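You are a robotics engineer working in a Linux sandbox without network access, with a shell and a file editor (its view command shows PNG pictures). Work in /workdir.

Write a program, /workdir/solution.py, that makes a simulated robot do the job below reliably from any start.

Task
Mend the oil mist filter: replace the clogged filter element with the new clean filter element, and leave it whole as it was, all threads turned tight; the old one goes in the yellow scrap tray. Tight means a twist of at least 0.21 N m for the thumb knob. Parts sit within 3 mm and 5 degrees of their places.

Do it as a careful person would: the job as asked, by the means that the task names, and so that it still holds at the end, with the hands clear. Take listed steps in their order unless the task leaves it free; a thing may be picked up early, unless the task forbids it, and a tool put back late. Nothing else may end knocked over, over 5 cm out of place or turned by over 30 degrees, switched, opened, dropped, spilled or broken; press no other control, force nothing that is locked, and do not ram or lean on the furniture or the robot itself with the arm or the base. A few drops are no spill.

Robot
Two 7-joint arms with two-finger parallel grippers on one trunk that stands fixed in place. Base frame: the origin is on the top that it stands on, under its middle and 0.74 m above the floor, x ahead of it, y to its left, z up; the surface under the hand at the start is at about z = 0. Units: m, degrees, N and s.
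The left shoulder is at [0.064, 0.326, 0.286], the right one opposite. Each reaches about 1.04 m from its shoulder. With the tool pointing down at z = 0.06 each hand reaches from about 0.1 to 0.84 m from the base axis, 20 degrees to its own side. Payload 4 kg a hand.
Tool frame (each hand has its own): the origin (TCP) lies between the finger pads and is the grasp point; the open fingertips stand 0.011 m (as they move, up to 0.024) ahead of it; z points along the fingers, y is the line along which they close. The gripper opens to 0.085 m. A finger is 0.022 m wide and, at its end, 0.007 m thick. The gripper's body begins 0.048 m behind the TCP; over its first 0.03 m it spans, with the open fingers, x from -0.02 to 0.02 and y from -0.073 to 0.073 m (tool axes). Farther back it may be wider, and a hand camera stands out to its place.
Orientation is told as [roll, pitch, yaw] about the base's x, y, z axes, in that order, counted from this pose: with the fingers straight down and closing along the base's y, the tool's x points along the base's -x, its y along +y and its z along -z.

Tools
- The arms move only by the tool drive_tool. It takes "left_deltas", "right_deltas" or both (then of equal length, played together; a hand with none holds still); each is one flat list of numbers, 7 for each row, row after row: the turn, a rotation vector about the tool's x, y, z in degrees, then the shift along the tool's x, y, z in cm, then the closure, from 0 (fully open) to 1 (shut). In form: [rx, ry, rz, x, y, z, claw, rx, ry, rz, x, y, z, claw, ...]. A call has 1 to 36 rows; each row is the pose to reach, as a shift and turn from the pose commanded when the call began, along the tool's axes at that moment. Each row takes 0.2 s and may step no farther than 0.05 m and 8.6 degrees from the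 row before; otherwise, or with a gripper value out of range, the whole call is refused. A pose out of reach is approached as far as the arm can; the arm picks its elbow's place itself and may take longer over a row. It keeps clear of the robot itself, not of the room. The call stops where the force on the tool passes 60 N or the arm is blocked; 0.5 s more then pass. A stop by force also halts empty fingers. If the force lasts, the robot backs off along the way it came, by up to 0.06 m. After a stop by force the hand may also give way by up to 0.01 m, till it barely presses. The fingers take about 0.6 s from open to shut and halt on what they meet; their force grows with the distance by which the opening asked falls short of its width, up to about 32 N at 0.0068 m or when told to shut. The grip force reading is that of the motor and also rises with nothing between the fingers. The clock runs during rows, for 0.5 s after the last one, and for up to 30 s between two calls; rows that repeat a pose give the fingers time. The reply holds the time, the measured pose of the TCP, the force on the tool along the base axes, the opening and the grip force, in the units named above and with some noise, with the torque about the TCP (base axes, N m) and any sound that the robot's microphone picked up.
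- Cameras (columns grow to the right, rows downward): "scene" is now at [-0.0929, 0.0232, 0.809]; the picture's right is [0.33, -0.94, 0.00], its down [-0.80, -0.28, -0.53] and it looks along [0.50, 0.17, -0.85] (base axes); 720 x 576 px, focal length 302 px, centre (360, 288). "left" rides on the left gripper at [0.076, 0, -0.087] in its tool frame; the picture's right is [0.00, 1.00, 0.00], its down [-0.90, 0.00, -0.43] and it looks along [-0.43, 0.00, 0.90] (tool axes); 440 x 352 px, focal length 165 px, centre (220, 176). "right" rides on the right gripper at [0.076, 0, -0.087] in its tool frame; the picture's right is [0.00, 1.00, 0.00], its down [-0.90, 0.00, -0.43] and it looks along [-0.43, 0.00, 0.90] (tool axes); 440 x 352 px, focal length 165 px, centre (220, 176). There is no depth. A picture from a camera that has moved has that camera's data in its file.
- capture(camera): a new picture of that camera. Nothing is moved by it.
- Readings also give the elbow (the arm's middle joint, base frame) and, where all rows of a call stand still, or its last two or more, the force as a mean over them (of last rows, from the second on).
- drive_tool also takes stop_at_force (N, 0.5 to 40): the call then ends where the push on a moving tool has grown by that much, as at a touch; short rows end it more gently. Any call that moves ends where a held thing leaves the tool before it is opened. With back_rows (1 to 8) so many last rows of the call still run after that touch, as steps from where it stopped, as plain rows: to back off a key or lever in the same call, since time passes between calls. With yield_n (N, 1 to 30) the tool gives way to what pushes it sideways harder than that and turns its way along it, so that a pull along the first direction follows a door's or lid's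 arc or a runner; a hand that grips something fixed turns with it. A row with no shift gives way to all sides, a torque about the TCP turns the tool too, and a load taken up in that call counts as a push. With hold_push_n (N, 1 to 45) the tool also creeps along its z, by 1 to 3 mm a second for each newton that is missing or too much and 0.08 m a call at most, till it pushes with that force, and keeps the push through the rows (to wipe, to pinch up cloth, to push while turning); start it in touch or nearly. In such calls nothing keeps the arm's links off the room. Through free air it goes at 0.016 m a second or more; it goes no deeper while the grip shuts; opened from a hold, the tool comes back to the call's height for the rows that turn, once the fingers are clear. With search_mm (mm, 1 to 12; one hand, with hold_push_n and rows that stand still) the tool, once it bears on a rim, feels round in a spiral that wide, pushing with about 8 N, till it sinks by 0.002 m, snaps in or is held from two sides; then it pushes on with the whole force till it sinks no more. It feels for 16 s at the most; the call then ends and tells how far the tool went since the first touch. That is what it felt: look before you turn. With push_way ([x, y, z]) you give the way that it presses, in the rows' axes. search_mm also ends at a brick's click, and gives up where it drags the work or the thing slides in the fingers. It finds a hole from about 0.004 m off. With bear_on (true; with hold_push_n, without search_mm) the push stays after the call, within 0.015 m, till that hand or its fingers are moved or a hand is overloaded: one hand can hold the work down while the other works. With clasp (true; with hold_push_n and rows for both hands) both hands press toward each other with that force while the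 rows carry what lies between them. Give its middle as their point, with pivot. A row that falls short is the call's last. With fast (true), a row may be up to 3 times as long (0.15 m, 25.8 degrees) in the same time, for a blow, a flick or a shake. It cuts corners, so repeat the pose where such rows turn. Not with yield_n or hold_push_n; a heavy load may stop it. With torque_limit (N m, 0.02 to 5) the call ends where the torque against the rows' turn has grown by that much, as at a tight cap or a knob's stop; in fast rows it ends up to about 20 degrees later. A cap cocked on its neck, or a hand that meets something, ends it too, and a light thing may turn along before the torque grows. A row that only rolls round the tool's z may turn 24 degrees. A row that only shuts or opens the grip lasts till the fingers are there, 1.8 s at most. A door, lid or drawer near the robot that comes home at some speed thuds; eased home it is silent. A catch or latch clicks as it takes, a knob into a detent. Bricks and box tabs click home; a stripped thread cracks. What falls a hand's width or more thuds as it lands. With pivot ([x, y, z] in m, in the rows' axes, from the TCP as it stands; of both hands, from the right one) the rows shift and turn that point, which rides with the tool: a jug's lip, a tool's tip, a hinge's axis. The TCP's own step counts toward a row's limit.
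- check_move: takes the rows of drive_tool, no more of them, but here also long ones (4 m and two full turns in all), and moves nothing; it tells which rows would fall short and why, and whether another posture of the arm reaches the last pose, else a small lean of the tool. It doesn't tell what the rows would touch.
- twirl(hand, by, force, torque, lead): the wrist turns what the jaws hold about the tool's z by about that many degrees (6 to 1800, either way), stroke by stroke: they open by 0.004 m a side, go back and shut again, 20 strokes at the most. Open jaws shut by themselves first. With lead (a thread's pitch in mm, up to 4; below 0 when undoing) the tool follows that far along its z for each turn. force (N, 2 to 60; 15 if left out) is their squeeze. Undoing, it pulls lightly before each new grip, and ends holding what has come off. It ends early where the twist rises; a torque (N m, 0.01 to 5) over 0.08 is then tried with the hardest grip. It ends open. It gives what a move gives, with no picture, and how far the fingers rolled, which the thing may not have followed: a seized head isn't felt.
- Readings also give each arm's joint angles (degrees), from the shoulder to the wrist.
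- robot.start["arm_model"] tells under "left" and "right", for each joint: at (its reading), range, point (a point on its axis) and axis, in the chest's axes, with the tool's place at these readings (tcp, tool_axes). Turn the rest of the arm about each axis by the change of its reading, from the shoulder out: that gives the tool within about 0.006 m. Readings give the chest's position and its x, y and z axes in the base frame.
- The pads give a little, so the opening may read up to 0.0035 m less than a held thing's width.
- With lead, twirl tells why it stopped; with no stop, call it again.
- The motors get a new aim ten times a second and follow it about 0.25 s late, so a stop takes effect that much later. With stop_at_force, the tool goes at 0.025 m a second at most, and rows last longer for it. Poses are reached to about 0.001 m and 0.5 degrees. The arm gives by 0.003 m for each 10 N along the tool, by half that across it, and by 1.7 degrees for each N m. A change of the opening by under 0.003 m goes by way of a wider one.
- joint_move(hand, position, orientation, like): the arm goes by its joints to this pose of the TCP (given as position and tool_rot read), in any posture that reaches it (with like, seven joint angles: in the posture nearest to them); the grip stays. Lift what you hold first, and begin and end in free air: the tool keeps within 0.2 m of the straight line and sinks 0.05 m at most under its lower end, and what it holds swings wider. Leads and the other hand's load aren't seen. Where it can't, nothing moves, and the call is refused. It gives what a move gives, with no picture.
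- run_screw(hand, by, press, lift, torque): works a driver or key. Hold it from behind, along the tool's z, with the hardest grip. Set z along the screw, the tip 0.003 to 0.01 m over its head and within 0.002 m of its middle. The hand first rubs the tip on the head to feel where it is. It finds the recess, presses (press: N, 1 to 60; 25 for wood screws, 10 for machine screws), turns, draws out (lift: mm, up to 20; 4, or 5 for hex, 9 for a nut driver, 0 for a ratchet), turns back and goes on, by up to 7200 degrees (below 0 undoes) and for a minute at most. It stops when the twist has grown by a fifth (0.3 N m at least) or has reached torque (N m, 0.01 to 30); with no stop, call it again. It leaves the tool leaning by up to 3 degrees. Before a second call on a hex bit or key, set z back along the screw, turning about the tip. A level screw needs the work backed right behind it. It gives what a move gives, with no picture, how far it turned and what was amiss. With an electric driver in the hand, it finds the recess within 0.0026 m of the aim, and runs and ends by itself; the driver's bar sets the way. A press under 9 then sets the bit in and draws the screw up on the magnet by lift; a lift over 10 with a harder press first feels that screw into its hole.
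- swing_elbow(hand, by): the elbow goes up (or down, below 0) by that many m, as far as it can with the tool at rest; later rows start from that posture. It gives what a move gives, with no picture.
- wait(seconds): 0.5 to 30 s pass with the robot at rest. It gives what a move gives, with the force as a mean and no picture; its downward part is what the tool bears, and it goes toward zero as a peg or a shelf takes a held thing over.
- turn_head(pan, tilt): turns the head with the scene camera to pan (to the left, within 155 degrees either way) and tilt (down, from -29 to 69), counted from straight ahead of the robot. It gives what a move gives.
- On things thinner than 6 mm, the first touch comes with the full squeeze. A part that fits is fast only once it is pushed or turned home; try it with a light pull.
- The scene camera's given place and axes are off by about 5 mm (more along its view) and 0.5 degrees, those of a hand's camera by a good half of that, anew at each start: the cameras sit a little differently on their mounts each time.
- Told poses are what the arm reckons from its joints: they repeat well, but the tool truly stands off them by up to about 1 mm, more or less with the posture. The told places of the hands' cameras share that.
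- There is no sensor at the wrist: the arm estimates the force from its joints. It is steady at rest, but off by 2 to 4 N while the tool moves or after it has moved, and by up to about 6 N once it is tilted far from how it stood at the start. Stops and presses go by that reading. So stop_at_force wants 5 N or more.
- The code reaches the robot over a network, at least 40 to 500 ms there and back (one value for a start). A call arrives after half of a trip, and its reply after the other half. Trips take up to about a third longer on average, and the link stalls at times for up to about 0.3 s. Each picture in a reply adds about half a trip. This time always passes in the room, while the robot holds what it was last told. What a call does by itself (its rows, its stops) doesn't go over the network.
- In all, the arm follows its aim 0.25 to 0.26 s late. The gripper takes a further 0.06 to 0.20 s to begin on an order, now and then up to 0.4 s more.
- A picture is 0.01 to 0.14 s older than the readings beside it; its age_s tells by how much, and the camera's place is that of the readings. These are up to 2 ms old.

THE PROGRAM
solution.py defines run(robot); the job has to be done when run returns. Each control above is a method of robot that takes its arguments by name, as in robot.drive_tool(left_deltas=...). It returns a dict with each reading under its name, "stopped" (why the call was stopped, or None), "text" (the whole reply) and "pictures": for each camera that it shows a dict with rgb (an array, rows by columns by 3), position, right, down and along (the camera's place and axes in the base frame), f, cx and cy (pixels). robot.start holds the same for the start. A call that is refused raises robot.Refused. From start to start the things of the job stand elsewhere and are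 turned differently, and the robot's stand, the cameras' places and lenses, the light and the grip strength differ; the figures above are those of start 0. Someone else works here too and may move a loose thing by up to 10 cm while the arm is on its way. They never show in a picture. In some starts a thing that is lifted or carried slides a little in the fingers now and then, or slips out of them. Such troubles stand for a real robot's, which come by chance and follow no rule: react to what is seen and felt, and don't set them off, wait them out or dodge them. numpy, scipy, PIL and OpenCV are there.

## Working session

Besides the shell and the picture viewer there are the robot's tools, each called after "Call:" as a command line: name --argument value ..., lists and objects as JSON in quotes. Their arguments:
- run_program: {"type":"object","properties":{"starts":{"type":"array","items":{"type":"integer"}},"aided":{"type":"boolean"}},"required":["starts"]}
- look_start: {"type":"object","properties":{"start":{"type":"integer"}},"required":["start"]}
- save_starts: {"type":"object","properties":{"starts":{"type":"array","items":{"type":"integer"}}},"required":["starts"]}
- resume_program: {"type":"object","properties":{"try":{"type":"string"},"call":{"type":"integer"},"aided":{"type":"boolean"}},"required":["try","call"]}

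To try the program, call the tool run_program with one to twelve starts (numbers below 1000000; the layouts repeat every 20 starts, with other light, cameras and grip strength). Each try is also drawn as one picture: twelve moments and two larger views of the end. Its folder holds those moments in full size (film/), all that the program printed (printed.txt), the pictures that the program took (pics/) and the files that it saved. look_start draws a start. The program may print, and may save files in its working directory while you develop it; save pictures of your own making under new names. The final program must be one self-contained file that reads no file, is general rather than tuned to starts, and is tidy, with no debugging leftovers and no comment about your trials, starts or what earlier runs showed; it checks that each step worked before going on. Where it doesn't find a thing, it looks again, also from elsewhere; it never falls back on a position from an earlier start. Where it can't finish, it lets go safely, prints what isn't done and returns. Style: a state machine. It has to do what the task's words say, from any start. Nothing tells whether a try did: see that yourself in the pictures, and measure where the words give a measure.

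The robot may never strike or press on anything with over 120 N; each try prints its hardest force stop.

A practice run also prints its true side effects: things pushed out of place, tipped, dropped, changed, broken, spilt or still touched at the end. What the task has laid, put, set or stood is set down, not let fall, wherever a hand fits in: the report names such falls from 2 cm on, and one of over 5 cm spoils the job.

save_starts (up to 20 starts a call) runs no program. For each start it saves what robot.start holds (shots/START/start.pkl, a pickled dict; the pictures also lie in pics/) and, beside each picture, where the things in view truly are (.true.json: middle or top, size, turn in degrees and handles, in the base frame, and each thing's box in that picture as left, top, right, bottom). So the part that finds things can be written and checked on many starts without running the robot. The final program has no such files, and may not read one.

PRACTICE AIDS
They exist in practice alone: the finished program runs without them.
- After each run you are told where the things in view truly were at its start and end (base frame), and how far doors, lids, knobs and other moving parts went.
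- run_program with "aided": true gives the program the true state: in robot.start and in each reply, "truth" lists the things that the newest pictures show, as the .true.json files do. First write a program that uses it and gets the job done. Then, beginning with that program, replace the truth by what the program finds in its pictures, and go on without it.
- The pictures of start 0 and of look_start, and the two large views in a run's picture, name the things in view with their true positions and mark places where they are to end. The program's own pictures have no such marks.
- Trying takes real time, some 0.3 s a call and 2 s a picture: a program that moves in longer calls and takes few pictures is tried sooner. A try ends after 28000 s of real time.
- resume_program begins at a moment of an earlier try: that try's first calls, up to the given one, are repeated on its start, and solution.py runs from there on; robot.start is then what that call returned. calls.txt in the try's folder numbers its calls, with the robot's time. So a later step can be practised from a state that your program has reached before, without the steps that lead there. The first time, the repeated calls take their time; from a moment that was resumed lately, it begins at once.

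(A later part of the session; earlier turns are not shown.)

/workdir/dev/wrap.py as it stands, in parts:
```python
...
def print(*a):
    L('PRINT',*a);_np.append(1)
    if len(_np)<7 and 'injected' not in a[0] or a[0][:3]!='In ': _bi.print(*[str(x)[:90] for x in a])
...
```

Call:
resume_program --try "037_start321" --call 59

```text
start 321: the program ran to its end; ended at 130 s after 3 calls; force stops 0; side effects: mf element is still touched; picture: runs/043_start321/film.png
truly, at the start (base frame, m): filter stand middle [0.246, 0.137, 0.073], turned -144.0 degrees; clean filter element middle [0.376, 0.346, 0.02], turned -107.0 degrees; filter housing middle [0.246, 0.137, 0.078], turned -144.0 degrees; charcoal disc middle [0.246, 0.137, 0.124], turned -144.0 degrees; vent hood middle [0.246, 0.137, 0.131], turned -144.0 degrees; thumb knob middle [0.246, 0.137, 0.146], turned -144.0 degrees; scrap tray top [0.322, -0.096, 0.004], turned -117.0 degrees; yellow scrap tray middle [0.322, -0.096, 0.015], turned -117.0 degrees; spares board middle [0.277, 0.402, 0.008], turned -102.0 degrees; filter leaflet middle [0.569, 0.182, 0.133], turned -92.0 degrees
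truly, at the end (base frame, m): filter stand middle [0.246, 0.137, 0.073], turned -144.0 degrees; clean filter element middle [0.388, 0.062, 0.051], turned -126.0 degrees; filter housing middle [0.246, 0.137, 0.078], turned -144.0 degrees; charcoal disc middle [0.246, 0.137, 0.124], turned -144.0 degrees; vent hood middle [0.246, 0.137, 0.131], turned -144.0 degrees; thumb knob middle [0.246, 0.137, 0.146], turned -144.0 degrees; scrap tray top [0.322, -0.096, 0.004], turned -117.0 degrees; yellow scrap tray middle [0.322, -0.096, 0.015], turned -117.0 degrees; filter leaflet middle [0.569, 0.182, 0.133], turned -92.0 degrees; spares board middle [0.277, 0.402, 0.008], turned -102.0 degrees
time: 126.8 | left_position: [0.4006, 0.0521, 0.0633] | left_tool_rot: [0.8, 0.7, 141.4] | left_ft_force: [-0.9, -1.0, -1.1] | left_wrist_torque: [0.16, -0.08, 0.04] | left_grip_width: 0.0408 | left_gripper_force: 42.2 | left_joint angles: [34.2, 36.5, -6.3, 107.0, 5.1, 36.0, -4.7] | left_elbow: [0.27, 0.1939, 0.62
126.8 left [0.4006, 0.0521, 0.0633] [0.8, 0.7, 141.4] [-0.9, -1.0, -1.1] [0.27, 0.1939, 0.6239]
126.8 right [0.3677, -0.2331, 0.248] [-0.8, 0.7, -163.5] [-1.5, 0.0, -0.3] [0.0987, -0.3173, 0.7051]
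127.9 left [0.4006, 0.0522, 0.0637] [0.7, 0.7, 141.4] [-1.0, -0.8, -1.4] [0.2699, 0.1941, 0.625]
127.9 right [0.3677, -0.2331, 0.248] [-0.8, 0.7, -163.5] [-1.1, 0.1, -0.1] [0.0987, -0.3173, 0.7051]
129.1 left [0.4006, 0.0522, 0.0636] [0.8, 0.7, 141.4] [-1.0, -0.7, -1.4] [0.2699, 0.194, 0.6241]
129.1 right [0.3677, -0.2331, 0.248] [-0.8, 0.7, -163.5] [-1.4, 0.4, -0.1] [0.0987, -0.3173, 0.7051]
```

```bash
cd /workdir && cp old/sol036.py solution.py
```

```text
(no output)
```

```bash
cd /workdir && md5sum solution.py old/sol036.py && wc -l solution.py && python -c "import ast,sys; ast.parse(open('solution.py').read()); print('ok')" && grep -nE "open\(|pickle|truth|\.json|imwrite|\.save\(|start ?[0-9]|trial|TODO|debug" solution.py | head -20
```

```text
7e1abeb58045b99133e7055f8889ba14  solution.py
7e1abeb58045b99133e7055f8889ba14  old/sol036.py
1709 solution.py
ok
351:        def residuals(trial):
352:            entries = zip(misfits, model(trial * spreads))
353:            return np.concatenate([misfit(entry[2]) for misfit, entry in entries] + [2 * trial])
```

```bash
cd /workdir && cat src/c_job.py | sed -n 1,420p
```

```text
# ------------------------------------------------------------------------------------- bench

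CLEAR_HEIGHT = 0.168
WORK_AREA = np.array([[-0.3, -0.7], [0.9, 1.1]])  # near right and far left corner
MOUNT_DOUBT = np.array([0.002, 0.002, 0.004, 0.2, 0.2, 0.2])  # a hand camera's shift and turn
FAINT_SCORE, FAIR_SCORE, GOOD_SCORE, PLAIN_SCORE = 0.22, 0.3, 0.42, 0.6
PERCH_DOUBT = 0.15  # a part seen on top of another may be no more than that one's outline


def is_upright(part):
    return part.rotation[2, 2] > 0.995


def is_level(rotation):
    """Whether a part in this attitude stands or lies square on a level top."""
    return not 0.001 < abs(rotation[2, 2]) < 0.9999


def is_perched(thing):
    return thing.points()[:, 2].min() > PLATE_TOP + 0.008


def half_height(part, rotation, way=UP):
    """How far a part reaches from its middle, upward or another way."""
    along = np.minimum(abs(way @ rotation[:, 2]), 1)
    return (part.height * along + part.diameter * np.sqrt(1 - along ** 2)) / 2


def in_sight(view):
    """The middle and the radius of the stretch of bench that a camera shows well."""
    return view.position, 1.1 * view.position[2]


class Bench:
    """What is known of the things on the table, kept up to date from pictures."""

    def __init__(self, link, arms):
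        self.link, self.arms = link, arms
        self.parts = make_parts()
        self.stand, self.tray, self.leaflet = make_furniture()
        self.stack = list(self.parts[1:])
        self.head_post = [lathe((0, 0.12), (0.04, 0.12)), tube([0, 0, 0.1], [-0.15, 0, 0.75], 0.07),
                          grid(span(-0.06, 0.07), [-0.035, 0, 0.035], span(0, 0.17, 0.02))]
        self.head_mount = np.zeros(6)
        self.corners, self.clutter = WORK_AREA, None

    def around(self, centre, radius, step, heights):
        """A grid of places over the table, within a square about this centre."""
        limits = self.corners + [[0.012], [-0.012]]
        xs, ys = np.clip([centre[:2] - radius, centre[:2] + radius], *limits).T
        return grid(span(*xs, step), span(*ys, step), heights)

    def known(self, things, but=None):
        return [thing for thing in things if thing is not but and thing.centre is not None]

    def loose_parts(self):
        return [part for part in self.known(self.parts) if part not in self.stack]

    def stand_middle(self):
        """The stand's foot ring and rod."""
        if self.stand.centre is None:
            return []
        return [lathe((PLATE_TOP, 0.07), (0.044, 0.07)) + self.stand.centre,
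                lathe((0.044, 0.007), (ROD_TOP, 0.007)) + self.stand.centre]

    def obstacles(self, arm, but):
        """Points on everything that this arm's hand has to keep off."""
        other, = (each for each in self.arms if each is not arm)
        things = self.known([*self.parts, self.stand, self.tray, self.leaflet], but)
        xs, ys, zs = (span(*ends, 0.02) for ends in (*self.corners.T, (0, 0.6)))
        walls = [grid(xs, ys[:1], zs), grid(xs[-1:], ys, zs)]
        robot = self.head_post + [arm.column(), other.column()] + other.resting_room()
        clouds = [thing.points() for thing in things] + self.stand_middle()
        return np.concatenate(clouds + walls + robot)

    def capture(self, arm=None):
        """A new view from a hand's camera or, with no arm, from the head's."""
        camera = arm.side if arm else "scene"
        picture = self.link.call("capture", camera=camera)["pictures"][camera]
        robot = list(self.head_post)
        for each in self.arms:
            robot.append(each.column())
            robot += each.hand()[:8] if each is arm else each.links() + each.hand()
        return View(picture, arm.mount if arm else self.head_mount, robot)

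    def masked(self, views, thing, perched=False):
        """The views without the robot and, unless the thing sits on them, the other things."""
        clouds, plates = [], []
        if not perched:
            others = self.known([*self.parts, self.leaflet], thing)
            clouds = [other.points() for other in others] + self.stand_middle()
        if not perched and isinstance(thing, Part):
            side = grid([-0.069, 0.069], [0.061, 0.069], [0, PLATE_TOP]) @ self.stand.rotation.T
            clouds += [side @ turn("z", yaw) + self.stand.centre for yaw in range(0, 360, 90)]
            margin = grid([-0.01, 0.01], [-0.01, 0.01], [0])
            clouds += [np.concatenate(sheet.points() + margin[:, None])
                       for sheet in self.known([self.leaflet])]
            plates = [self.stand.points()]
        return [view.hide(clouds, plates) for view in views]

    def note(self, thing, centre, rotation):
        thing.centre, thing.rotation = centre, rotation
        if thing is self.stand:
            for part in self.stack:
                part.centre, part.rotation = at_height(centre, part.seat), np.eye(3)

    def likeness(self, view, thing, slack=0.003):
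        """The score for a thing being just where it is thought to be."""
        views = self.masked([view], thing, is_perched(thing))
        return match(views, thing, thing.centre[None], thing.rotation, slack)[0]

    def find_flat(self, view, thing, middle, radius):
        """The (score, centre, rotation) of the stand, the tray or the leaflet."""
        yaws = {self.stand: (0, 90, 9), self.tray: (0, 180, 9), self.leaflet: (-32, 33, 4)}
        rotations = [turn("z", yaw) for yaw in range(*yaws[thing])]
        views, centres = self.masked([view], thing), self.around(middle, radius, 0.01, [0])
        rough, centre, rotation = search(views, thing, centres, rotations, 0.01, shortlist=None)
        fine, centre, rotation = refine(views, thing, centre, rotation, spin=8)
        return rough if thing is self.leaflet else fine, centre, rotation

    def find_again(self, view, thing, radius):
        """The (score, centre, rotation) of a thing that may have been slid along the table."""
        if not isinstance(thing, Part):
            return self.find_flat(view, thing, thing.centre, radius)
        views = self.masked([view], thing, is_perched(thing))
        centres = self.around(thing.centre, radius, 0.004, [thing.centre[2]])
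        _, centre, rotation = search(views, thing, centres, [thing.rotation], 0.004)
        return refine(views, thing, centre, rotation)

    def find_anyhow(self, views, part, middle, radius, ruled_out=()):
        """The (score, centre, rotation) of a part that may stand, lean, lie or sit on something."""
        attitudes = [turn("yz", [tilt, yaw]) for tilt, yaws in (
            (0, [0]), (22, range(0, 360, 60)), (60, range(0, 360, 30)), (90, range(0, 180, 15)))
            for yaw in yaws]

        def rough(centres, rotation, perched):
            for place in ruled_out:
                centres = centres[apart(centres, place) > 0.03]
            if not len(centres):
                return []
            score, centre, _ = search(views, part, centres, [rotation], 0.004)
            return [(score - PERCH_DOUBT * perched, centre, rotation, perched)]

        def fine(centre, rotation, perched):
            score, *pose = refine(self.masked(views, part, perched), part, centre, rotation,
                                  rise=0.005, tilt=0 if is_level(rotation) else 12, spin=12)
            return score - PERCH_DOUBT * perched, *pose

        def merit(find):
            score, _, rotation = find[:3]
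            on_its_face = on_end(rotation) and part.height < part.diameter
            return score + 0.08 * is_level(rotation) + 0.12 * on_its_face

        finds = []
        self.masked(views, part)
        feet = self.around(middle, radius, 0.005, span(0, PLATE_TOP))
        feet = feet[self.can_bear(feet)]
        for attitude in attitudes if len(views) > 1 else filter(is_level, attitudes):
            free = feet[apart(self.off_foot(part, feet, attitude), feet) < 0.003]
            finds += rough(free + half_height(part, attitude) * UP, attitude, False)
        if part.handled:
            self.masked(views, part, perched=True)
            for attitude in attitudes[:7]:
                finds += rough(self.perches(part), attitude, True)
        return max((fine(*find[1:]) for find in sorted(finds, key=merit)[-5:]), key=merit)

    def can_bear(self, feet):
        """Where a part's lowest point may be: on the plate, the table or something flat apart."""
        past, z = self.past_plate(feet), feet[:, 2]
        return (past < 0) & (z == PLATE_TOP) | (past > -0.005) & (z == 0) | (past > 0.04)

    def perches(self, part):
        """Places for a part's middle on the filter and on the loose parts."""
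        lowest = max([part.seat] + [other.seat + part.height / 2 for other in self.stack
                                    if self.parts.index(other) > self.parts.index(part)])
        heights = span(lowest, max(lowest, ROD_TOP + part.height / 2), 0.005)
        return np.concatenate([self.around(self.stand.centre, 0.025, 0.005, heights)] + [
            self.around(other.centre, 0.02, 0.005, [other.points()[:, 2].max() + part.height / 2])
            for other in self.loose_parts() if other.colour != part.colour])

    def refresh(self, view, but=None):
        """Follow the things that are plainly no longer where they were; tells if there were any."""
        moved = False
        for thing in self.known([self.stand, self.tray, *self.loose_parts()], but):
            still_there = self.likeness(view, thing, 0.012) > 0.5
            if still_there or sample(view.seen, view.project(thing.points())).mean() < 0.6:
                continue
            score, centre, rotation = self.find_again(view, thing, 0.12)
            if score > PLAIN_SCORE and apart(centre, thing.centre) > 0.03 * view.depth(centre):
                self.note(thing, centre, rotation)
                moved = True
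        return moved

    def sight_stand(self, view):
        """Measure the stand from close above; tells how far it has moved."""
        score, centre, rotation = self.find_again(view, self.stand, 0.12)
        if score < GOOD_SCORE:
            raise Mishap("the filter stand is not under the hand")
        shift = apart(centre, self.stand.centre)
        if shift > 0.0008:
            self.note(self.stand, centre, rotation)
        return shift

    def align(self, views, doubt):
        """Correct one camera's views to show the measured stand where it is; gives its mount."""
        stand = self.stand
        corners = stand.corners @ stand.rotation.T + stand.centre

        def model(mount):
            for view in views:
                view.correct(mount)
            return [(view, stand.colour, corners) for view in views]

        self.masked(views, stand)
        mount = fit(model, doubt)
        model(mount)
        in_view = max(self.likeness(view, stand) for view in views) > FAIR_SCORE
        if not in_view or np.any(abs(mount) > 4 * doubt):
            mount = np.zeros(6)
            model(mount)
        return mount

    def map_table(self, view):
        """Find the table's corners, and note where it is not seen to be bare wood."""
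        relief = cv2.morphologyEx(view.log[..., 1], cv2.MORPH_GRADIENT, np.ones((3, 3), np.uint8))
        coloured = sum(view.maps[colour] for colour in ("grey", "blue", "red", "yellow"))
        xs, ys = (span(*ends, 0.003) for ends in WORK_AREA.T)
        places = grid(xs, ys, [0]).reshape(len(xs), len(ys), 3)
        bare = sample(np.float32((coloured < 0.5) & (relief < 0.22)), view.project(places)) > 0.5
        broad = cv2.morphologyEx(np.uint8(bare), cv2.MORPH_OPEN, np.ones((31, 31), np.uint8)) > 0
        if broad.any():
            self.corners = np.percentile(places[broad, :2], [0.5, 99.5], axis=0)
        on_table = np.all(places[..., :2] == np.clip(places[..., :2], *self.corners), axis=2)
        self.clutter = places[on_table & ~bare]

    def free_spots(self, part, worker):
        """Places on the table for a part: roomy ones near the filter come first."""
        spots = self.around(worker.shoulder, 0.64, 0.01, [0])
        reach = apart(spots, worker.shoulder)
        inside = (self.arms[0].shoulder[1] < spots[:, 1]) & (spots[:, 1] < self.corners[1, 1] - 0.1)
        spots = spots[(0.29 < reach) & (reach < 0.64) & (spots[:, 0] > 0.13) & inside]
        obstacles = self.obstacles(worker, part)
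        low = np.concatenate([self.clutter, obstacles[obstacles[:, 2] < 0.1]])
        tall = obstacles[(0.1 <= obstacles[:, 2]) & (obstacles[:, 2] < 0.2)]
        room = np.minimum(cKDTree(low[:, :2]).query(spots[:, :2])[0] - part.diameter / 2,
                          cKDTree(tall[:, :2]).query(spots[:, :2])[0] - 0.08)
        order = np.argsort(apart(spots, self.stand.centre) - 15 * np.minimum(room, 0.05))
        return spots[order[room[order] > 0.012]]

    def tray_spots(self, arm):
        """Places on the tray's floor that this arm reaches, from the middle outward."""
        spots = grid(span(-0.04, 0.04, 0.02), [-0.018, 0, 0.018], [TRAY_FLOOR])
        spots = spots[np.argsort(apart(spots, UP))] @ self.tray.rotation.T + self.tray.centre
        return [spot for spot in spots if 0.245 < apart(spot, arm.shoulder) < 0.68]

    def past_plate(self, points):
        """How far these points are outside the edge of the stand's plate."""
        local = (points - self.stand.centre) @ self.stand.rotation
        return abs(local[..., :2]).max(axis=-1) - self.stand.corners[:, 0].max()

    def off_foot(self, part, centres, rotation):
        """The nearest centres at which a level part does not cut into the stand's foot ring."""
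        outward = unit((centres - self.stand.centre) * [1, 1, 0])
        least = FOOT_RADIUS + half_height(part, rotation, outward)
        overlap = np.maximum(least - apart(centres, self.stand.centre), 0) * is_level(rotation)
        return centres + overlap[..., None] * outward

    def settle(self, part):
        """Bring a level part's measured place onto the top on which it rests."""
        if is_level(part.rotation) and not is_perched(part):
            feet = grid(*part.centre[:2], [0, PLATE_TOP])
            tops = np.array([TRAY_FLOOR] if self.in_tray(part) else feet[self.can_bear(feet), 2])
            heights = tops + half_height(part, part.rotation)
            height = heights[np.argmin(abs(heights - part.centre[2]))]
            part.centre = at_height(self.off_foot(part, part.centre, part.rotation), height)

    def over_stand(self, part):
        return apart(part.centre, self.stand.centre) < 0.03 and part.centre[2] > 0.05

    def in_tray(self, part):
        local = (part.centre - self.tray.centre) @ self.tray.rotation
        return np.all(abs(local) < [0.058, 0.04, 0.04])

    def out_of_the_way(self, part):
        others = self.known([*self.parts, self.tray], part)
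        return (apart(part.centre, self.stand.centre) > 0.1
                and all(apart(part.centre, other.centre) > 0.065 for other in others))


# --------------------------------------------------------------------------------------- job

THREAD_PITCH = 0.001
THREAD_START = 0.143
AIMED_TORQUE, LEAST_TORQUE = 0.45, 0.32  # over the 0.21 N m asked for, as torque is only estimated
GRIP_SLACK = 0.018
VISITS_PER_STEP = 16
VIEW_SHIFTS = (0, 0), (-0.09, 0.07), (-0.09, -0.07), (0, -0.08), (0, 0.08), (-0.15, 0), (0.07, 0)
FIRST_LOOKS = 3  # views that are to be had with both arms at rest
LOOKOUTS = {     # further places to look from, as azimuth and radius about the shoulder
    "right": ((45, 0.35), (65, 0.45), (65, 0.62), (45, 0.52), (10, 0.55), (10, 0.25)),
    "left": ((-55, 0.3), (-10, 0.26), (40, 0.26), (80, 0.26), (40, 0.5)),
}


class Goal(Enum):
    TABLE = "stand the {} on the table"
    TRAY = "put the {} in the scrap tray"
    ROD = "fit the {} on the filter"


class State(Enum):
    SURVEY = auto()
    CALIBRATE = auto()
    REMAP = auto()
    NEXT_STEP = auto()
    APPROACH = auto()
    SEARCH = auto()
    STUDY = auto()
    GRASP = auto()
    UNSCREW = auto()
    LIFT = auto()
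    TURN_UP = auto()
    SET_DOWN = auto()
    MOUNT = auto()
    TIGHTEN = auto()
    CHECK_SEAT = auto()
    RECOVER = auto()
    GIVE_UP = auto()
    FINISH = auto()
    DONE = auto()


class Job:
    """The state machine: each state is the method of its name and gives the next state."""

    def __init__(self, robot):
        self.link = Link(robot)
        self.arms = Arm(self.link, "right", 16), Arm(self.link, "left", 59)
        self.bench = Bench(self.link, self.arms)
        self.clean, self.clogged, *covers = self.bench.parts
        self.knob = covers[-1]
        take_down = [(part, Goal.TABLE) for part in (self.clean, *reversed(covers))]
        build_up = [(part, Goal.ROD) for part in (self.clean, *covers)]
        scrap = [(self.clogged, Goal.TRAY)]
        self.steps = take_down + scrap + build_up + scrap  # the last one is a check
        self.worker = self.arm = self.arms[0]  # the arm for the filter, and the one now at work
        self.hold = None                       # the held part's pose in the tool's axes
        self.begin_step()

    def begin_step(self):
        self.part, self.goal = self.steps[0]
        self.aim = None                        # the pose in which the part is to be grasped
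        self.width = self.part.diameter        # how wide the part is between the fingers
        self.least_score = GOOD_SCORE          # what a find of the part has to reach
        self.ruled_out, self.misses = [], []   # where it was not seen, and where it was missed
        self.faint_finds, self.failed_grasps, self.failed_spots = [], [], []
        self.visits = Counter()

    def run(self):
        state = State.SURVEY
        while state is not State.DONE:
            name = state.name.lower()
            self.visits[state] += 1
            try:
                if self.visits[state] > VISITS_PER_STEP:
                    raise Stuck("this was tried too often")
                state = getattr(self, name)()
            except Mishap as mishap:
                print(f"In {name}: {mishap}")
                if state not in (State.SURVEY, State.FINISH):
                    state = State.RECOVER
            except Stuck as reason:
                print(f"In {name}: {reason}")
                state = State.GIVE_UP

    # ------------------------------------------------------------------------------ states

    def survey(self):
        """Clear the view and find the table, the leaflet, the filter and the tray."""
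        for arm in self.arms:
            arm.move(arm.station(arm.azimuth(arm.position), 0.28, 0.26), step=0.03)
            arm.swing(*arm.rest)
        bench = self.bench
        for count, view in enumerate(self.lookouts(), 1):
            if bench.clutter is None:
                bench.map_table(view)
            for thing in (bench.leaflet, bench.stand, bench.tray):
                if thing.centre is None:
                    score, centre, rotation = bench.find_flat(view, thing, *in_sight(view))
                    if score > GOOD_SCORE:
                        bench.note(thing, centre, rotation)
            wanted = [bench.stand, bench.tray] + [bench.leaflet] * (count < FIRST_LOOKS)
            if bench.known(wanted) == wanted:
                return State.CALIBRATE
        raise Stuck("the filter or the scrap tray was not found")

    def calibrate(self):
        """Look at the filter from several sides, for its axis and the camera's true mount."""
        bench, stand = self.bench, self.bench.stand
        arm = self.worker = self.choose_worker()
        self.travel(arm, *self.over_rod(0.2))
        views = [bench.capture(arm)]
        if bench.sight_stand(views[0]) > 0.03:
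            return State.CALIBRATE
        arm.move(*self.over_rod(0.182), step=0.02)
        low, high = self.sweep()
        for angle in (0, high, low - high):
            arm.roll(-angle)
            views.append(bench.capture(arm))
        things = [stand] + [part for part in bench.stack if part is self.knob]

        def model(changes):
            outlines = []
            for view in views:
                view.correct(changes[3:])
                for thing in things:
                    turned = thing.corners @ (turn("z", changes[2]) @ thing.rotation).T
                    outlines.append((view, thing.colour, turned + thing.centre + [*changes[:2], 0]))
```

```bash
cd /workdir && cat src/c_job.py | sed -n 420,860p
```

```text
                    outlines.append((view, thing.colour, turned + thing.centre + [*changes[:2], 0]))
            return outlines

        bench.masked(views, stand, perched=True)
        changes = fit(model, [0.01, 0.01, 5] + [0.003] * 3 + [0.3] * 3)
        model(changes)
        bench.note(stand, stand.centre + [*changes[:2], 0], turn("z", changes[2]) @ stand.rotation)
        if min(bench.likeness(view, stand) for view in views) < GOOD_SCORE:
            return State.CALIBRATE
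        arm.mount, arm.calibrated = changes[3:], True
        return State.REMAP if self.part.centre is None else State.APPROACH

    def remap(self):
        """Set the head's camera right by the measured stand, and map the table anew with it."""
        bench, view = self.bench, next(self.lookouts())
        bench.head_mount = bench.align([view], 2.5 * MOUNT_DOUBT)
        bench.map_table(view)
        for thing in bench.known([bench.leaflet, bench.tray]):
            score, centre, rotation = bench.find_again(view, thing, 0.12)
            if score > GOOD_SCORE:
                bench.note(thing, centre, rotation)
        return State.SEARCH

    def next_step(self):
        self.steps.pop(0)
        if not self.steps:
            return State.FINISH
        self.begin_step()
        return State.APPROACH

    def approach(self):
        """Come down over the part in two stages, making sure at each that it is still there."""
        bench, part = self.bench, self.part
        self.worker = self.choose_worker()
        if not self.worker.calibrated:
            return State.CALIBRATE
        plan = self.plan_grasp()
        if plan is None:
            self.misses.append(part.centre)
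            return State.NEXT_STEP if self.is_scrapped() else State.STUDY
        arm, position, rotation, self.width = plan
        self.aim = position, rotation
        reach = position - part.centre
        self.travel(arm, position, rotation)
        for close in (False, True):
            if close and arm.move(part.centre + reach + 0.045 * UP, rotation, step=0.015,
                                  guard=10 if part.strayed else None):
                raise Mishap(f"the hand met something over the {part.name}")
            view = bench.capture(arm)
            if not close and bench.refresh(view, but=part):
                return State.APPROACH
            if part in bench.stack:
                if bench.sight_stand(view) > 0.01:
                    return State.APPROACH
                break
            if is_level(part.rotation) and not is_perched(part):
                score, centre, _ = bench.find_again(view, part, 0.12)
                if score < FAIR_SCORE and self.visits[State.STUDY] < 2:
                    return State.STUDY
                if score > FAIR_SCORE:
                    shift, part.centre = apart(centre, part.centre), centre
                    if shift > 0.012:
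                        return State.STUDY if self.visits[State.STUDY] % 3 < 2 else State.SEARCH
            if close and part.strayed and part.ledge:
                part.upturned = on_end(part.rotation) and shows_underside(view, part)
            if self.goal_is_met(handy=arm is self.worker and rotation[2, 2] < -0.995):
                return State.NEXT_STEP
        self.aim = part.centre + reach, rotation
        return State.UNSCREW if part is self.knob and self.is_centred() else State.GRASP

    def search(self):
        """Look for the part from one place after another; at last, take up the best faint find."""
        bench, part = self.bench, self.part
        finds, ruled_out = [], self.ruled_out + self.phantoms()
        for view in self.lookouts() if len(self.ruled_out) < 5 else ():
            bench.refresh(view, but=part)
            finds.append(bench.find_anyhow([view], part, *in_sight(view), ruled_out))
            score, centre, rotation = max(finds, key=lambda find: find[0])
            if score > (PLAIN_SCORE if len(finds) < FIRST_LOOKS else GOOD_SCORE):
                bench.note(part, centre, rotation)
                return State.STUDY
        if self.least_score == FAINT_SCORE or not self.faint_finds + finds:
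            raise Stuck(f"the {part.name} was not found")
        bench.note(part, *max(self.faint_finds + finds, key=lambda find: find[0])[1:])
        self.least_score, self.ruled_out, self.misses = FAINT_SCORE, [], []
        return State.STUDY

    def study(self):
        """Tell from three close views just where the part is and how it lies."""
        bench, part, middle = self.bench, self.part, self.part.centre
        self.ruled_out.append(middle)
        arm, stations = self.viewpoints(middle)
        views = []
        for position, rotation in stations:
            self.travel(arm, position, rotation)
            views.append(bench.capture(arm))
        if not views:
            return State.SEARCH
        if not arm.mount.any():
            arm.mount = bench.align(views, MOUNT_DOUBT)
        score, centre, rotation = bench.find_anyhow(views, part, middle, 0.13, self.phantoms())
        if score < self.least_score:
            self.faint_finds.append((score + 0.05 * len(views), centre, rotation))
            return State.SEARCH
        self.ruled_out, part.strayed = [], True
        axis = rotation[:, 2] * np.sign(rotation[2, 2] or 1)
        bench.note(part, centre, tipped(axis if axis[2] < 0.985 else UP))
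        bench.settle(part)
        if apart(centre, middle) > 0.07:
            self.misses.append(middle)
            if not is_level(part.rotation):
                return State.STUDY
        seated = part is not self.knob and self.is_centred() and abs(centre[2] - part.seat) < 0.003
        if self.goal is Goal.ROD and seated and not self.visits[State.CHECK_SEAT]:
            return State.CHECK_SEAT
        return State.APPROACH

    def grasp(self):
        arm, (position, rotation) = self.arm, self.aim
        self.misses.append(self.part.centre)
        self.close_on_part(position, rotation)
        self.misses = []
        offset = (self.part.centre - arm.position) @ arm.rotation
        self.hold = offset * [1, 0, 1], rotation.T @ self.part.rotation
        return State.LIFT

    def unscrew(self):
        """Undo the knob stroke by stroke, until it follows a light pull."""
        arm, knob = self.arm, self.knob
        low, high = self.sweep()
        arm.roll(arm.twist(arm.position, arm.rotation) - low)
        self.close_on_part(*self.over_rod(self.grasp_height(knob), low))
        offset = (knob.centre - arm.position) @ arm.rotation
        rise = THREAD_PITCH * (high - low) / 360
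        for _ in range(int(0.011 / rise)):
            if arm.roll(low - high, -rise):
                raise Mishap("the hand was stopped while undoing the knob")
            knob.centre = knob.centre + rise * UP
            if knob.centre[2] - knob.height / 2 > THREAD_START - 0.0015 and self.follows_pull():
                self.hold = offset * [1, 0, 1], FINGERS_DOWN
                return State.LIFT
            arm.grip(knob.diameter + 0.012)
            arm.roll(high - low)
            arm.grip(0)
        raise Mishap("the knob has not come off")

    def lift(self):
        """Take the part up, and choose by how it lies in the hand what to do with it."""
        arm, part, axis = self.arm, self.part, self.hold[1][:, 2]
        on_rod = self.bench.over_stand(part)
        self.unstack()
        top = at_height(arm.position, max(self.safe_height(arm), arm.position[2]))
        if arm.move(top, step=0.02, guard=15 if on_rod else None):
            self.check_grip()
            arm.move(self.aim[0], step=0.003, guard=TOUCH)
            self.release(part.centre)
            raise Mishap(f"the {part.name} caught on the rod")
        self.check_grip()
        self.aim = None
        if part.upturned or abs(axis[0]) > 0.7 and part is not self.clogged:
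            return State.TURN_UP
        ready = self.goal is Goal.ROD and arm is self.worker and axis[2] < -0.995
        return State.MOUNT if ready else State.SET_DOWN

    def turn_up(self):
        """Hand a lying or upturned part over, top first, to the other hand held level."""
        giver, part = self.arm, self.part
        taker, = (arm for arm in self.arms if arm is not giver)
        meeting, across = np.array([0.35, 0.06, 0.265]), np.array([0.0, taker.mirror, 0.0])
        giving = facing(bearing(across))
        if on_end(self.hold[1]):
            giving = pointing(-across, [0.6, 0, 1])
        axis = giving @ self.hold[1][:, 2]
        axis *= np.sign(axis @ across)
        giving = Rotation.align_vectors([across], [axis])[0].as_matrix() @ giving
        taking = pointing(across, giving[:, 1] * np.sign(giving[0, 1]))
        give_at = meeting - giving @ self.hold[0]
        take_at = meeting - (self.grasp_height(part) - part.centre[2]) * across
        self.travel(giver, *giver.rest)
        self.pass_over(taker, take_at - 0.06 * across, taking)
        self.pass_over(giver, give_at + 0.03 * across, giving)
        giver.move(give_at, giving)
        self.check_grip()
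        taker.grip(part.diameter + 2 * GRIP_SLACK)
        if taker.move(take_at, taking, step=0.004, guard=10):
            raise Mishap("the hands touched")
        taker.grip(0)
        if not self.grips_part(taker):
            taker.grip(part.diameter + 2 * GRIP_SLACK)
            raise Mishap(f"the second hand missed the {part.name}")
        self.arm, self.hold = taker, ((meeting - take_at) @ taking, FINGERS_DOWN)
        giver.grip(part.diameter + GRIP_SLACK)
        self.part_hands()
        return State.SET_DOWN

    def set_down(self):
        """Set the part in the tray or on a free spot, by touch, and see that it stays."""
        bench, arm, part = self.bench, self.arm, self.part
        centre, position, rotation = self.plan_place()
        self.failed_spots.append(centre)
        self.travel(arm, position, rotation)
        if bench.refresh(self.look_past_part(), but=part):
            return State.SET_DOWN
        arm.move(position + 0.032 * UP, rotation, step=0.012)
        if not arm.feel_down(position, rotation, beyond=0.022, step=0.0025):
            raise Mishap(f"the {part.name} met no support")
        if arm.position[2] > position[2] + 0.022:
            raise Mishap(f"something is under the {part.name}")
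        self.release(centre)
        view = bench.capture(arm)
        score, part.centre, _ = bench.find_again(view, part, 0.02)
        if score < FAIR_SCORE or apart(part.centre, centre) > 0.012:
            return State.STUDY
        part.resting = True
        return State.NEXT_STEP if self.goal_is_met(handy=True) else State.APPROACH

    def mount(self):
        """Lower the part over the rod, feeling for the hole wherever it stops short."""
        bench, arm, part = self.bench, self.arm, self.part
        self.travel(arm, *self.over_rod(0))
        view = self.look_past_part()
        if bench.sight_stand(view) > 0.01:
            return State.MOUNT if self.choose_worker() is arm else State.SET_DOWN
        if self.visits[State.SET_DOWN] % 3 < 2 and not self.measure_hold(view):
            return State.SET_DOWN
        seat, tolerances = at_height(bench.stand.centre, part.seat), (0.003, 0.004, 0.008, 0.008)
        if part is self.knob:
            seat[2] = THREAD_START + part.height / 2
            tolerances = -np.inf if self.visits[State.TIGHTEN] else 0.0002, 0.004
        position, rotation = self.carrying_pose(seat, arm.azimuth(seat))
        arm.move(at_height(position, arm.position[2] - 0.006), rotation)
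        for attempt, tolerance in enumerate(tolerances):
            if attempt:
                arm.roll(0, hold_push_n=8, search_mm=2 + attempt)
            arm.feel_down(at_height(arm.position, position[2]), rotation, beyond=0.012, step=0.003)
            if arm.position[2] < position[2] + tolerance:
                break
        else:
            self.rise(arm, guard=15)
            return State.SET_DOWN
        if part is self.knob:
            return State.TIGHTEN
        self.release(seat)
        return State.CHECK_SEAT

    def tighten(self):
        """Start the knob on its thread, run it down, and finish at the set torque."""
        arm, knob = self.arm, self.knob
        low, high = self.sweep()
        arm.roll(-low, 0.0015)
        if self.follows_pull():
            return State.MOUNT if self.visits[State.TIGHTEN] % 2 else State.SET_DOWN
        foot = THREAD_START + THREAD_PITCH * low / 360
        self.hold = None
        self.bench.note(knob, at_height(self.bench.stand.centre, foot + knob.height / 2), np.eye(3))
        arm.grip(knob.diameter + 0.012)
        arm.move(*self.over_rod(self.grasp_height(knob), low))
        fall = THREAD_PITCH * (high - low) / 360
        while knob.centre[2] - fall > knob.seat + THREAD_PITCH / 2:
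            arm.roll(low - high)
            arm.grip(0)
            stopped = arm.roll(high - low, fall, torque_limit=0.3)
            arm.grip(knob.diameter + 0.012)
            knob.centre = knob.centre - fall * UP
            if stopped:
                break
        arm.roll(low)
        arm.raise_elbow(15)
        for _ in range(4):
            if arm.twirl(AIMED_TORQUE, THREAD_PITCH) >= LEAST_TORQUE:
                arm.opening = knob.diameter + GRIP_SLACK
                return State.CHECK_SEAT
        raise Mishap("the knob did not come tight")

    def check_seat(self):
        """See that the part is centred on the rod, and feel that its top is at its height."""
        bench, arm, part = self.bench, self.worker, self.part
        self.travel(arm, *self.over_rod(0))
        view = bench.capture(arm)
        bench.sight_stand(view)
        bench.note(part, at_height(bench.stand.centre, part.seat), np.eye(3))
        if bench.likeness(view, part) < FAIR_SCORE:
            return State.STUDY
        arm.opening = 0.018
        position, rotation = self.over_rod(part.seat + part.height / 2 + finger_reach(arm.opening))
        arm.move(position + 0.02 * UP, rotation)
        touched = arm.feel_down(position, rotation, beyond=0.005, step=0.002)
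        seated = touched and abs(arm.position[2] - position[2]) < 0.0022
        arm.move(position + 0.02 * UP, rotation)
        if not seated:
            return State.STUDY
        bench.stack.append(part)
        return State.NEXT_STEP

    def recover(self):
        """After a mishap, get clear and go on from where the part really is."""
        arm, part = self.arm, self.part
        self.link.call("wait", seconds=1.5)
        if self.aim is not None:
            self.failed_grasps.append(self.aim[1])
            self.aim = None
        if self.hold is not None and not self.grips_part(arm):
            self.hold, part.centre = None, at_height(arm.position, part.height / 2)
            self.failed_spots = []
        if self.hold is None:
            arm.grip(self.width + GRIP_SLACK)
        if apart(*(each.position for each in self.arms)) < 0.17:
            self.part_hands()
        self.rise(arm, guard=15)
        if self.visits[State.RECOVER] > 1:
            self.bench.refresh(next(self.lookouts()), but=part)
        if self.hold is not None:
            return State.SET_DOWN
        if part.centre is None or len(self.ruled_out) > 1:
            return State.SEARCH
        if part in self.bench.stack and len(self.failed_grasps) > 1:
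            self.unstack()
        return State.APPROACH if part in self.bench.stack else State.STUDY

    def give_up(self):
        """Set down what is held, bring the hands clear and tell what is left to do."""
        if self.steps and self.hold is None and not self.ruled_out and self.is_scrapped():
            return State.NEXT_STEP
        for action in (self.set_down, self.lower_here, self.clear_hands):
            if self.hold is not None or action == self.clear_hands:
                try:
                    action()
                except (Mishap, Stuck) as trouble:
                    print(f"While letting go: {trouble}")
        left = dict.fromkeys(goal.value.format(part.name) for part, goal in self.steps)
        print(f"Not done: {'; '.join(left) or 'move the hands clear'}.")
        return State.DONE

    def finish(self):
        self.clear_hands()
        print("The filter is whole and tight, with the clean element; the old one is in the tray.")
        return State.DONE

    # ---------------------------------------------------------------------------- planning

    def choose_worker(self):
        """The arm that can stand upright over the filter, from its foot to above the rod."""
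        centre = self.bench.stand.centre
        for arm in self.arms:
            rotation = facing(arm.azimuth(centre))
            if all(arm.posture(at_height(centre, z), rotation) is not None for z in (0.09, 0.24)):
                return arm
        raise Stuck("the filter is out of reach")

    def over_rod(self, z, twist=0):
        centre = self.bench.stand.centre
        return at_height(centre, z), facing(self.worker.azimuth(centre) + twist)

    def sweep(self):
        """The least and the greatest twist to which the hand is free to turn on the knob."""
        obstacles = above(self.bench.obstacles(self.worker, self.knob), CLEAR_HEIGHT)
        limits = []
        for way in (-1, 1):
            blocked = (twist for twist in range(45, 125, 5)
                       if open_hand_room(*self.over_rod(0.17, way * (twist + 5)), obstacles) < 0.02)
            limits.append(way * next(blocked, 125))
        return limits

    def phantoms(self):
        """Places where the part seemed to be, but has been missed more than once."""
        return [place for place in self.misses
                if sum(apart(place, other) < 0.02 for other in self.misses) > 1]

    def is_centred(self):
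        return apart(self.part.centre, self.bench.stand.centre) < 0.004 and is_upright(self.part)

    def is_scrapped(self):
        return self.goal is Goal.TRAY and self.bench.in_tray(self.part)

    def goal_is_met(self, handy):
        """Whether the part may stay where it was just seen; handy if it is easy to take there."""
        part = self.part
        if self.goal is Goal.TABLE:
            return handy and is_upright(part) and (part.resting or self.bench.out_of_the_way(part))
        return part.resting and self.is_scrapped()

    @staticmethod
    def tip_level(part):
        """How high the fingertips are over the middle of a part that is held by its upper end."""
        return max(0.002 - part.height / 2, part.height / 2 - 0.024)

    def grasp_height(self, part):
        return part.centre[2] + self.tip_level(part) + finger_reach(part.diameter)

    def safe_height(self, arm):
        """The TCP's height at which the hand and its load pass over the filter."""
        if self.hold is None or arm is not self.arm:
            return CLEAR_HEIGHT + 0.022
        return CLEAR_HEIGHT + self.hold[0][2] + half_height(self.part, self.hold[1]) + 0.002

    def awkwardness(self, arm, position, rotation, width, obstacles):
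        """The cost of grasping or releasing the part in this pose; infinite if it is impossible."""
        overhead = at_height(position, CLEAR_HEIGHT + self.part.height)
        if arm.posture(position, rotation) is None or arm.posture(overhead, rotation) is None:
            return np.inf
        boxes = hand_boxes(width, min(width + GRIP_SLACK, WIDE_OPEN))
        tips = np.concatenate([grid(*boxes[0]) * [1, side, 1] for side in (1, -1)])
        lowest = position[2] + (tips @ rotation[2]).min()
        room = np.minimum(gaps(boxes, position, rotation, above(obstacles, lowest)),
                          gaps(boxes, overhead, rotation, above(obstacles, CLEAR_HEIGHT)))
        if lowest < 0 or room.min() < 0.001:
            return np.inf
        failures = sum(abs(rotation[:, 1] @ failed[:, 1]) > 0.9 for failed in self.failed_grasps)
        tight = ramp(room, np.array([0.008, 0.008, 0.01, 0.015, 0.025, 0.025]), 0).sum()
        return 4 * tight + 3 * failures + (arm.twist(position, rotation) / 70) ** 2

    def grasps(self, arm):
        """The (position, rotation, width, cost) of each way to close the fingers on the part."""
        part, axis = self.part, self.part.rotation[:, 2]
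        if on_end(part.rotation):
            upward = axis * np.sign(axis[2])
            tips = part.centre + self.tip_level(part) * upward
            ways = [(tips, tipped(upward) @ turn("z", arm.azimuth(tips) + twist), part.diameter, 0)
                    for twist in range(-135, 136, 15)]
        else:
            inset = max(part.height / 2 - 0.015, 0) * (part is not self.clogged)
            upward, ways = unit(UP - axis[2] * axis), []
            for end in (axis, -axis):
                tips, frame = part.centre + inset * end, turn("z", bearing(end))
                ways += [(tips - 0.011 * UP, frame, part.diameter, 0),
                         (tips - 0.003 * UP, frame, part.diameter, 3),
                         (part.centre, pointing(upward, np.cross(end, UP)), part.height, 7)]
        for tips, frame, width, cost in ways:
            for lean in (0, -10, 10, -20, 20, -30, 30):
                rotation = frame @ FINGERS_DOWN @ turn("y", lean)
                slant = np.sin(np.radians(lean))
                corner = frame @ [0.014 * slant, 0, 0.011 * abs(slant)]
                yield (tips + corner - finger_reach(width) * rotation[:, 2], rotation, width,
                       cost + 2 * (lean != 0) + abs(lean) / 10)

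    def plan_grasp(self):
        """The (arm, position, rotation, width) that suit the part best, if a hand can get at it."""
        if self.part in self.bench.stack:
            return self.worker, *self.over_rod(self.grasp_height(self.part)), self.part.diameter
        options = []
        for arm in self.arms:
```

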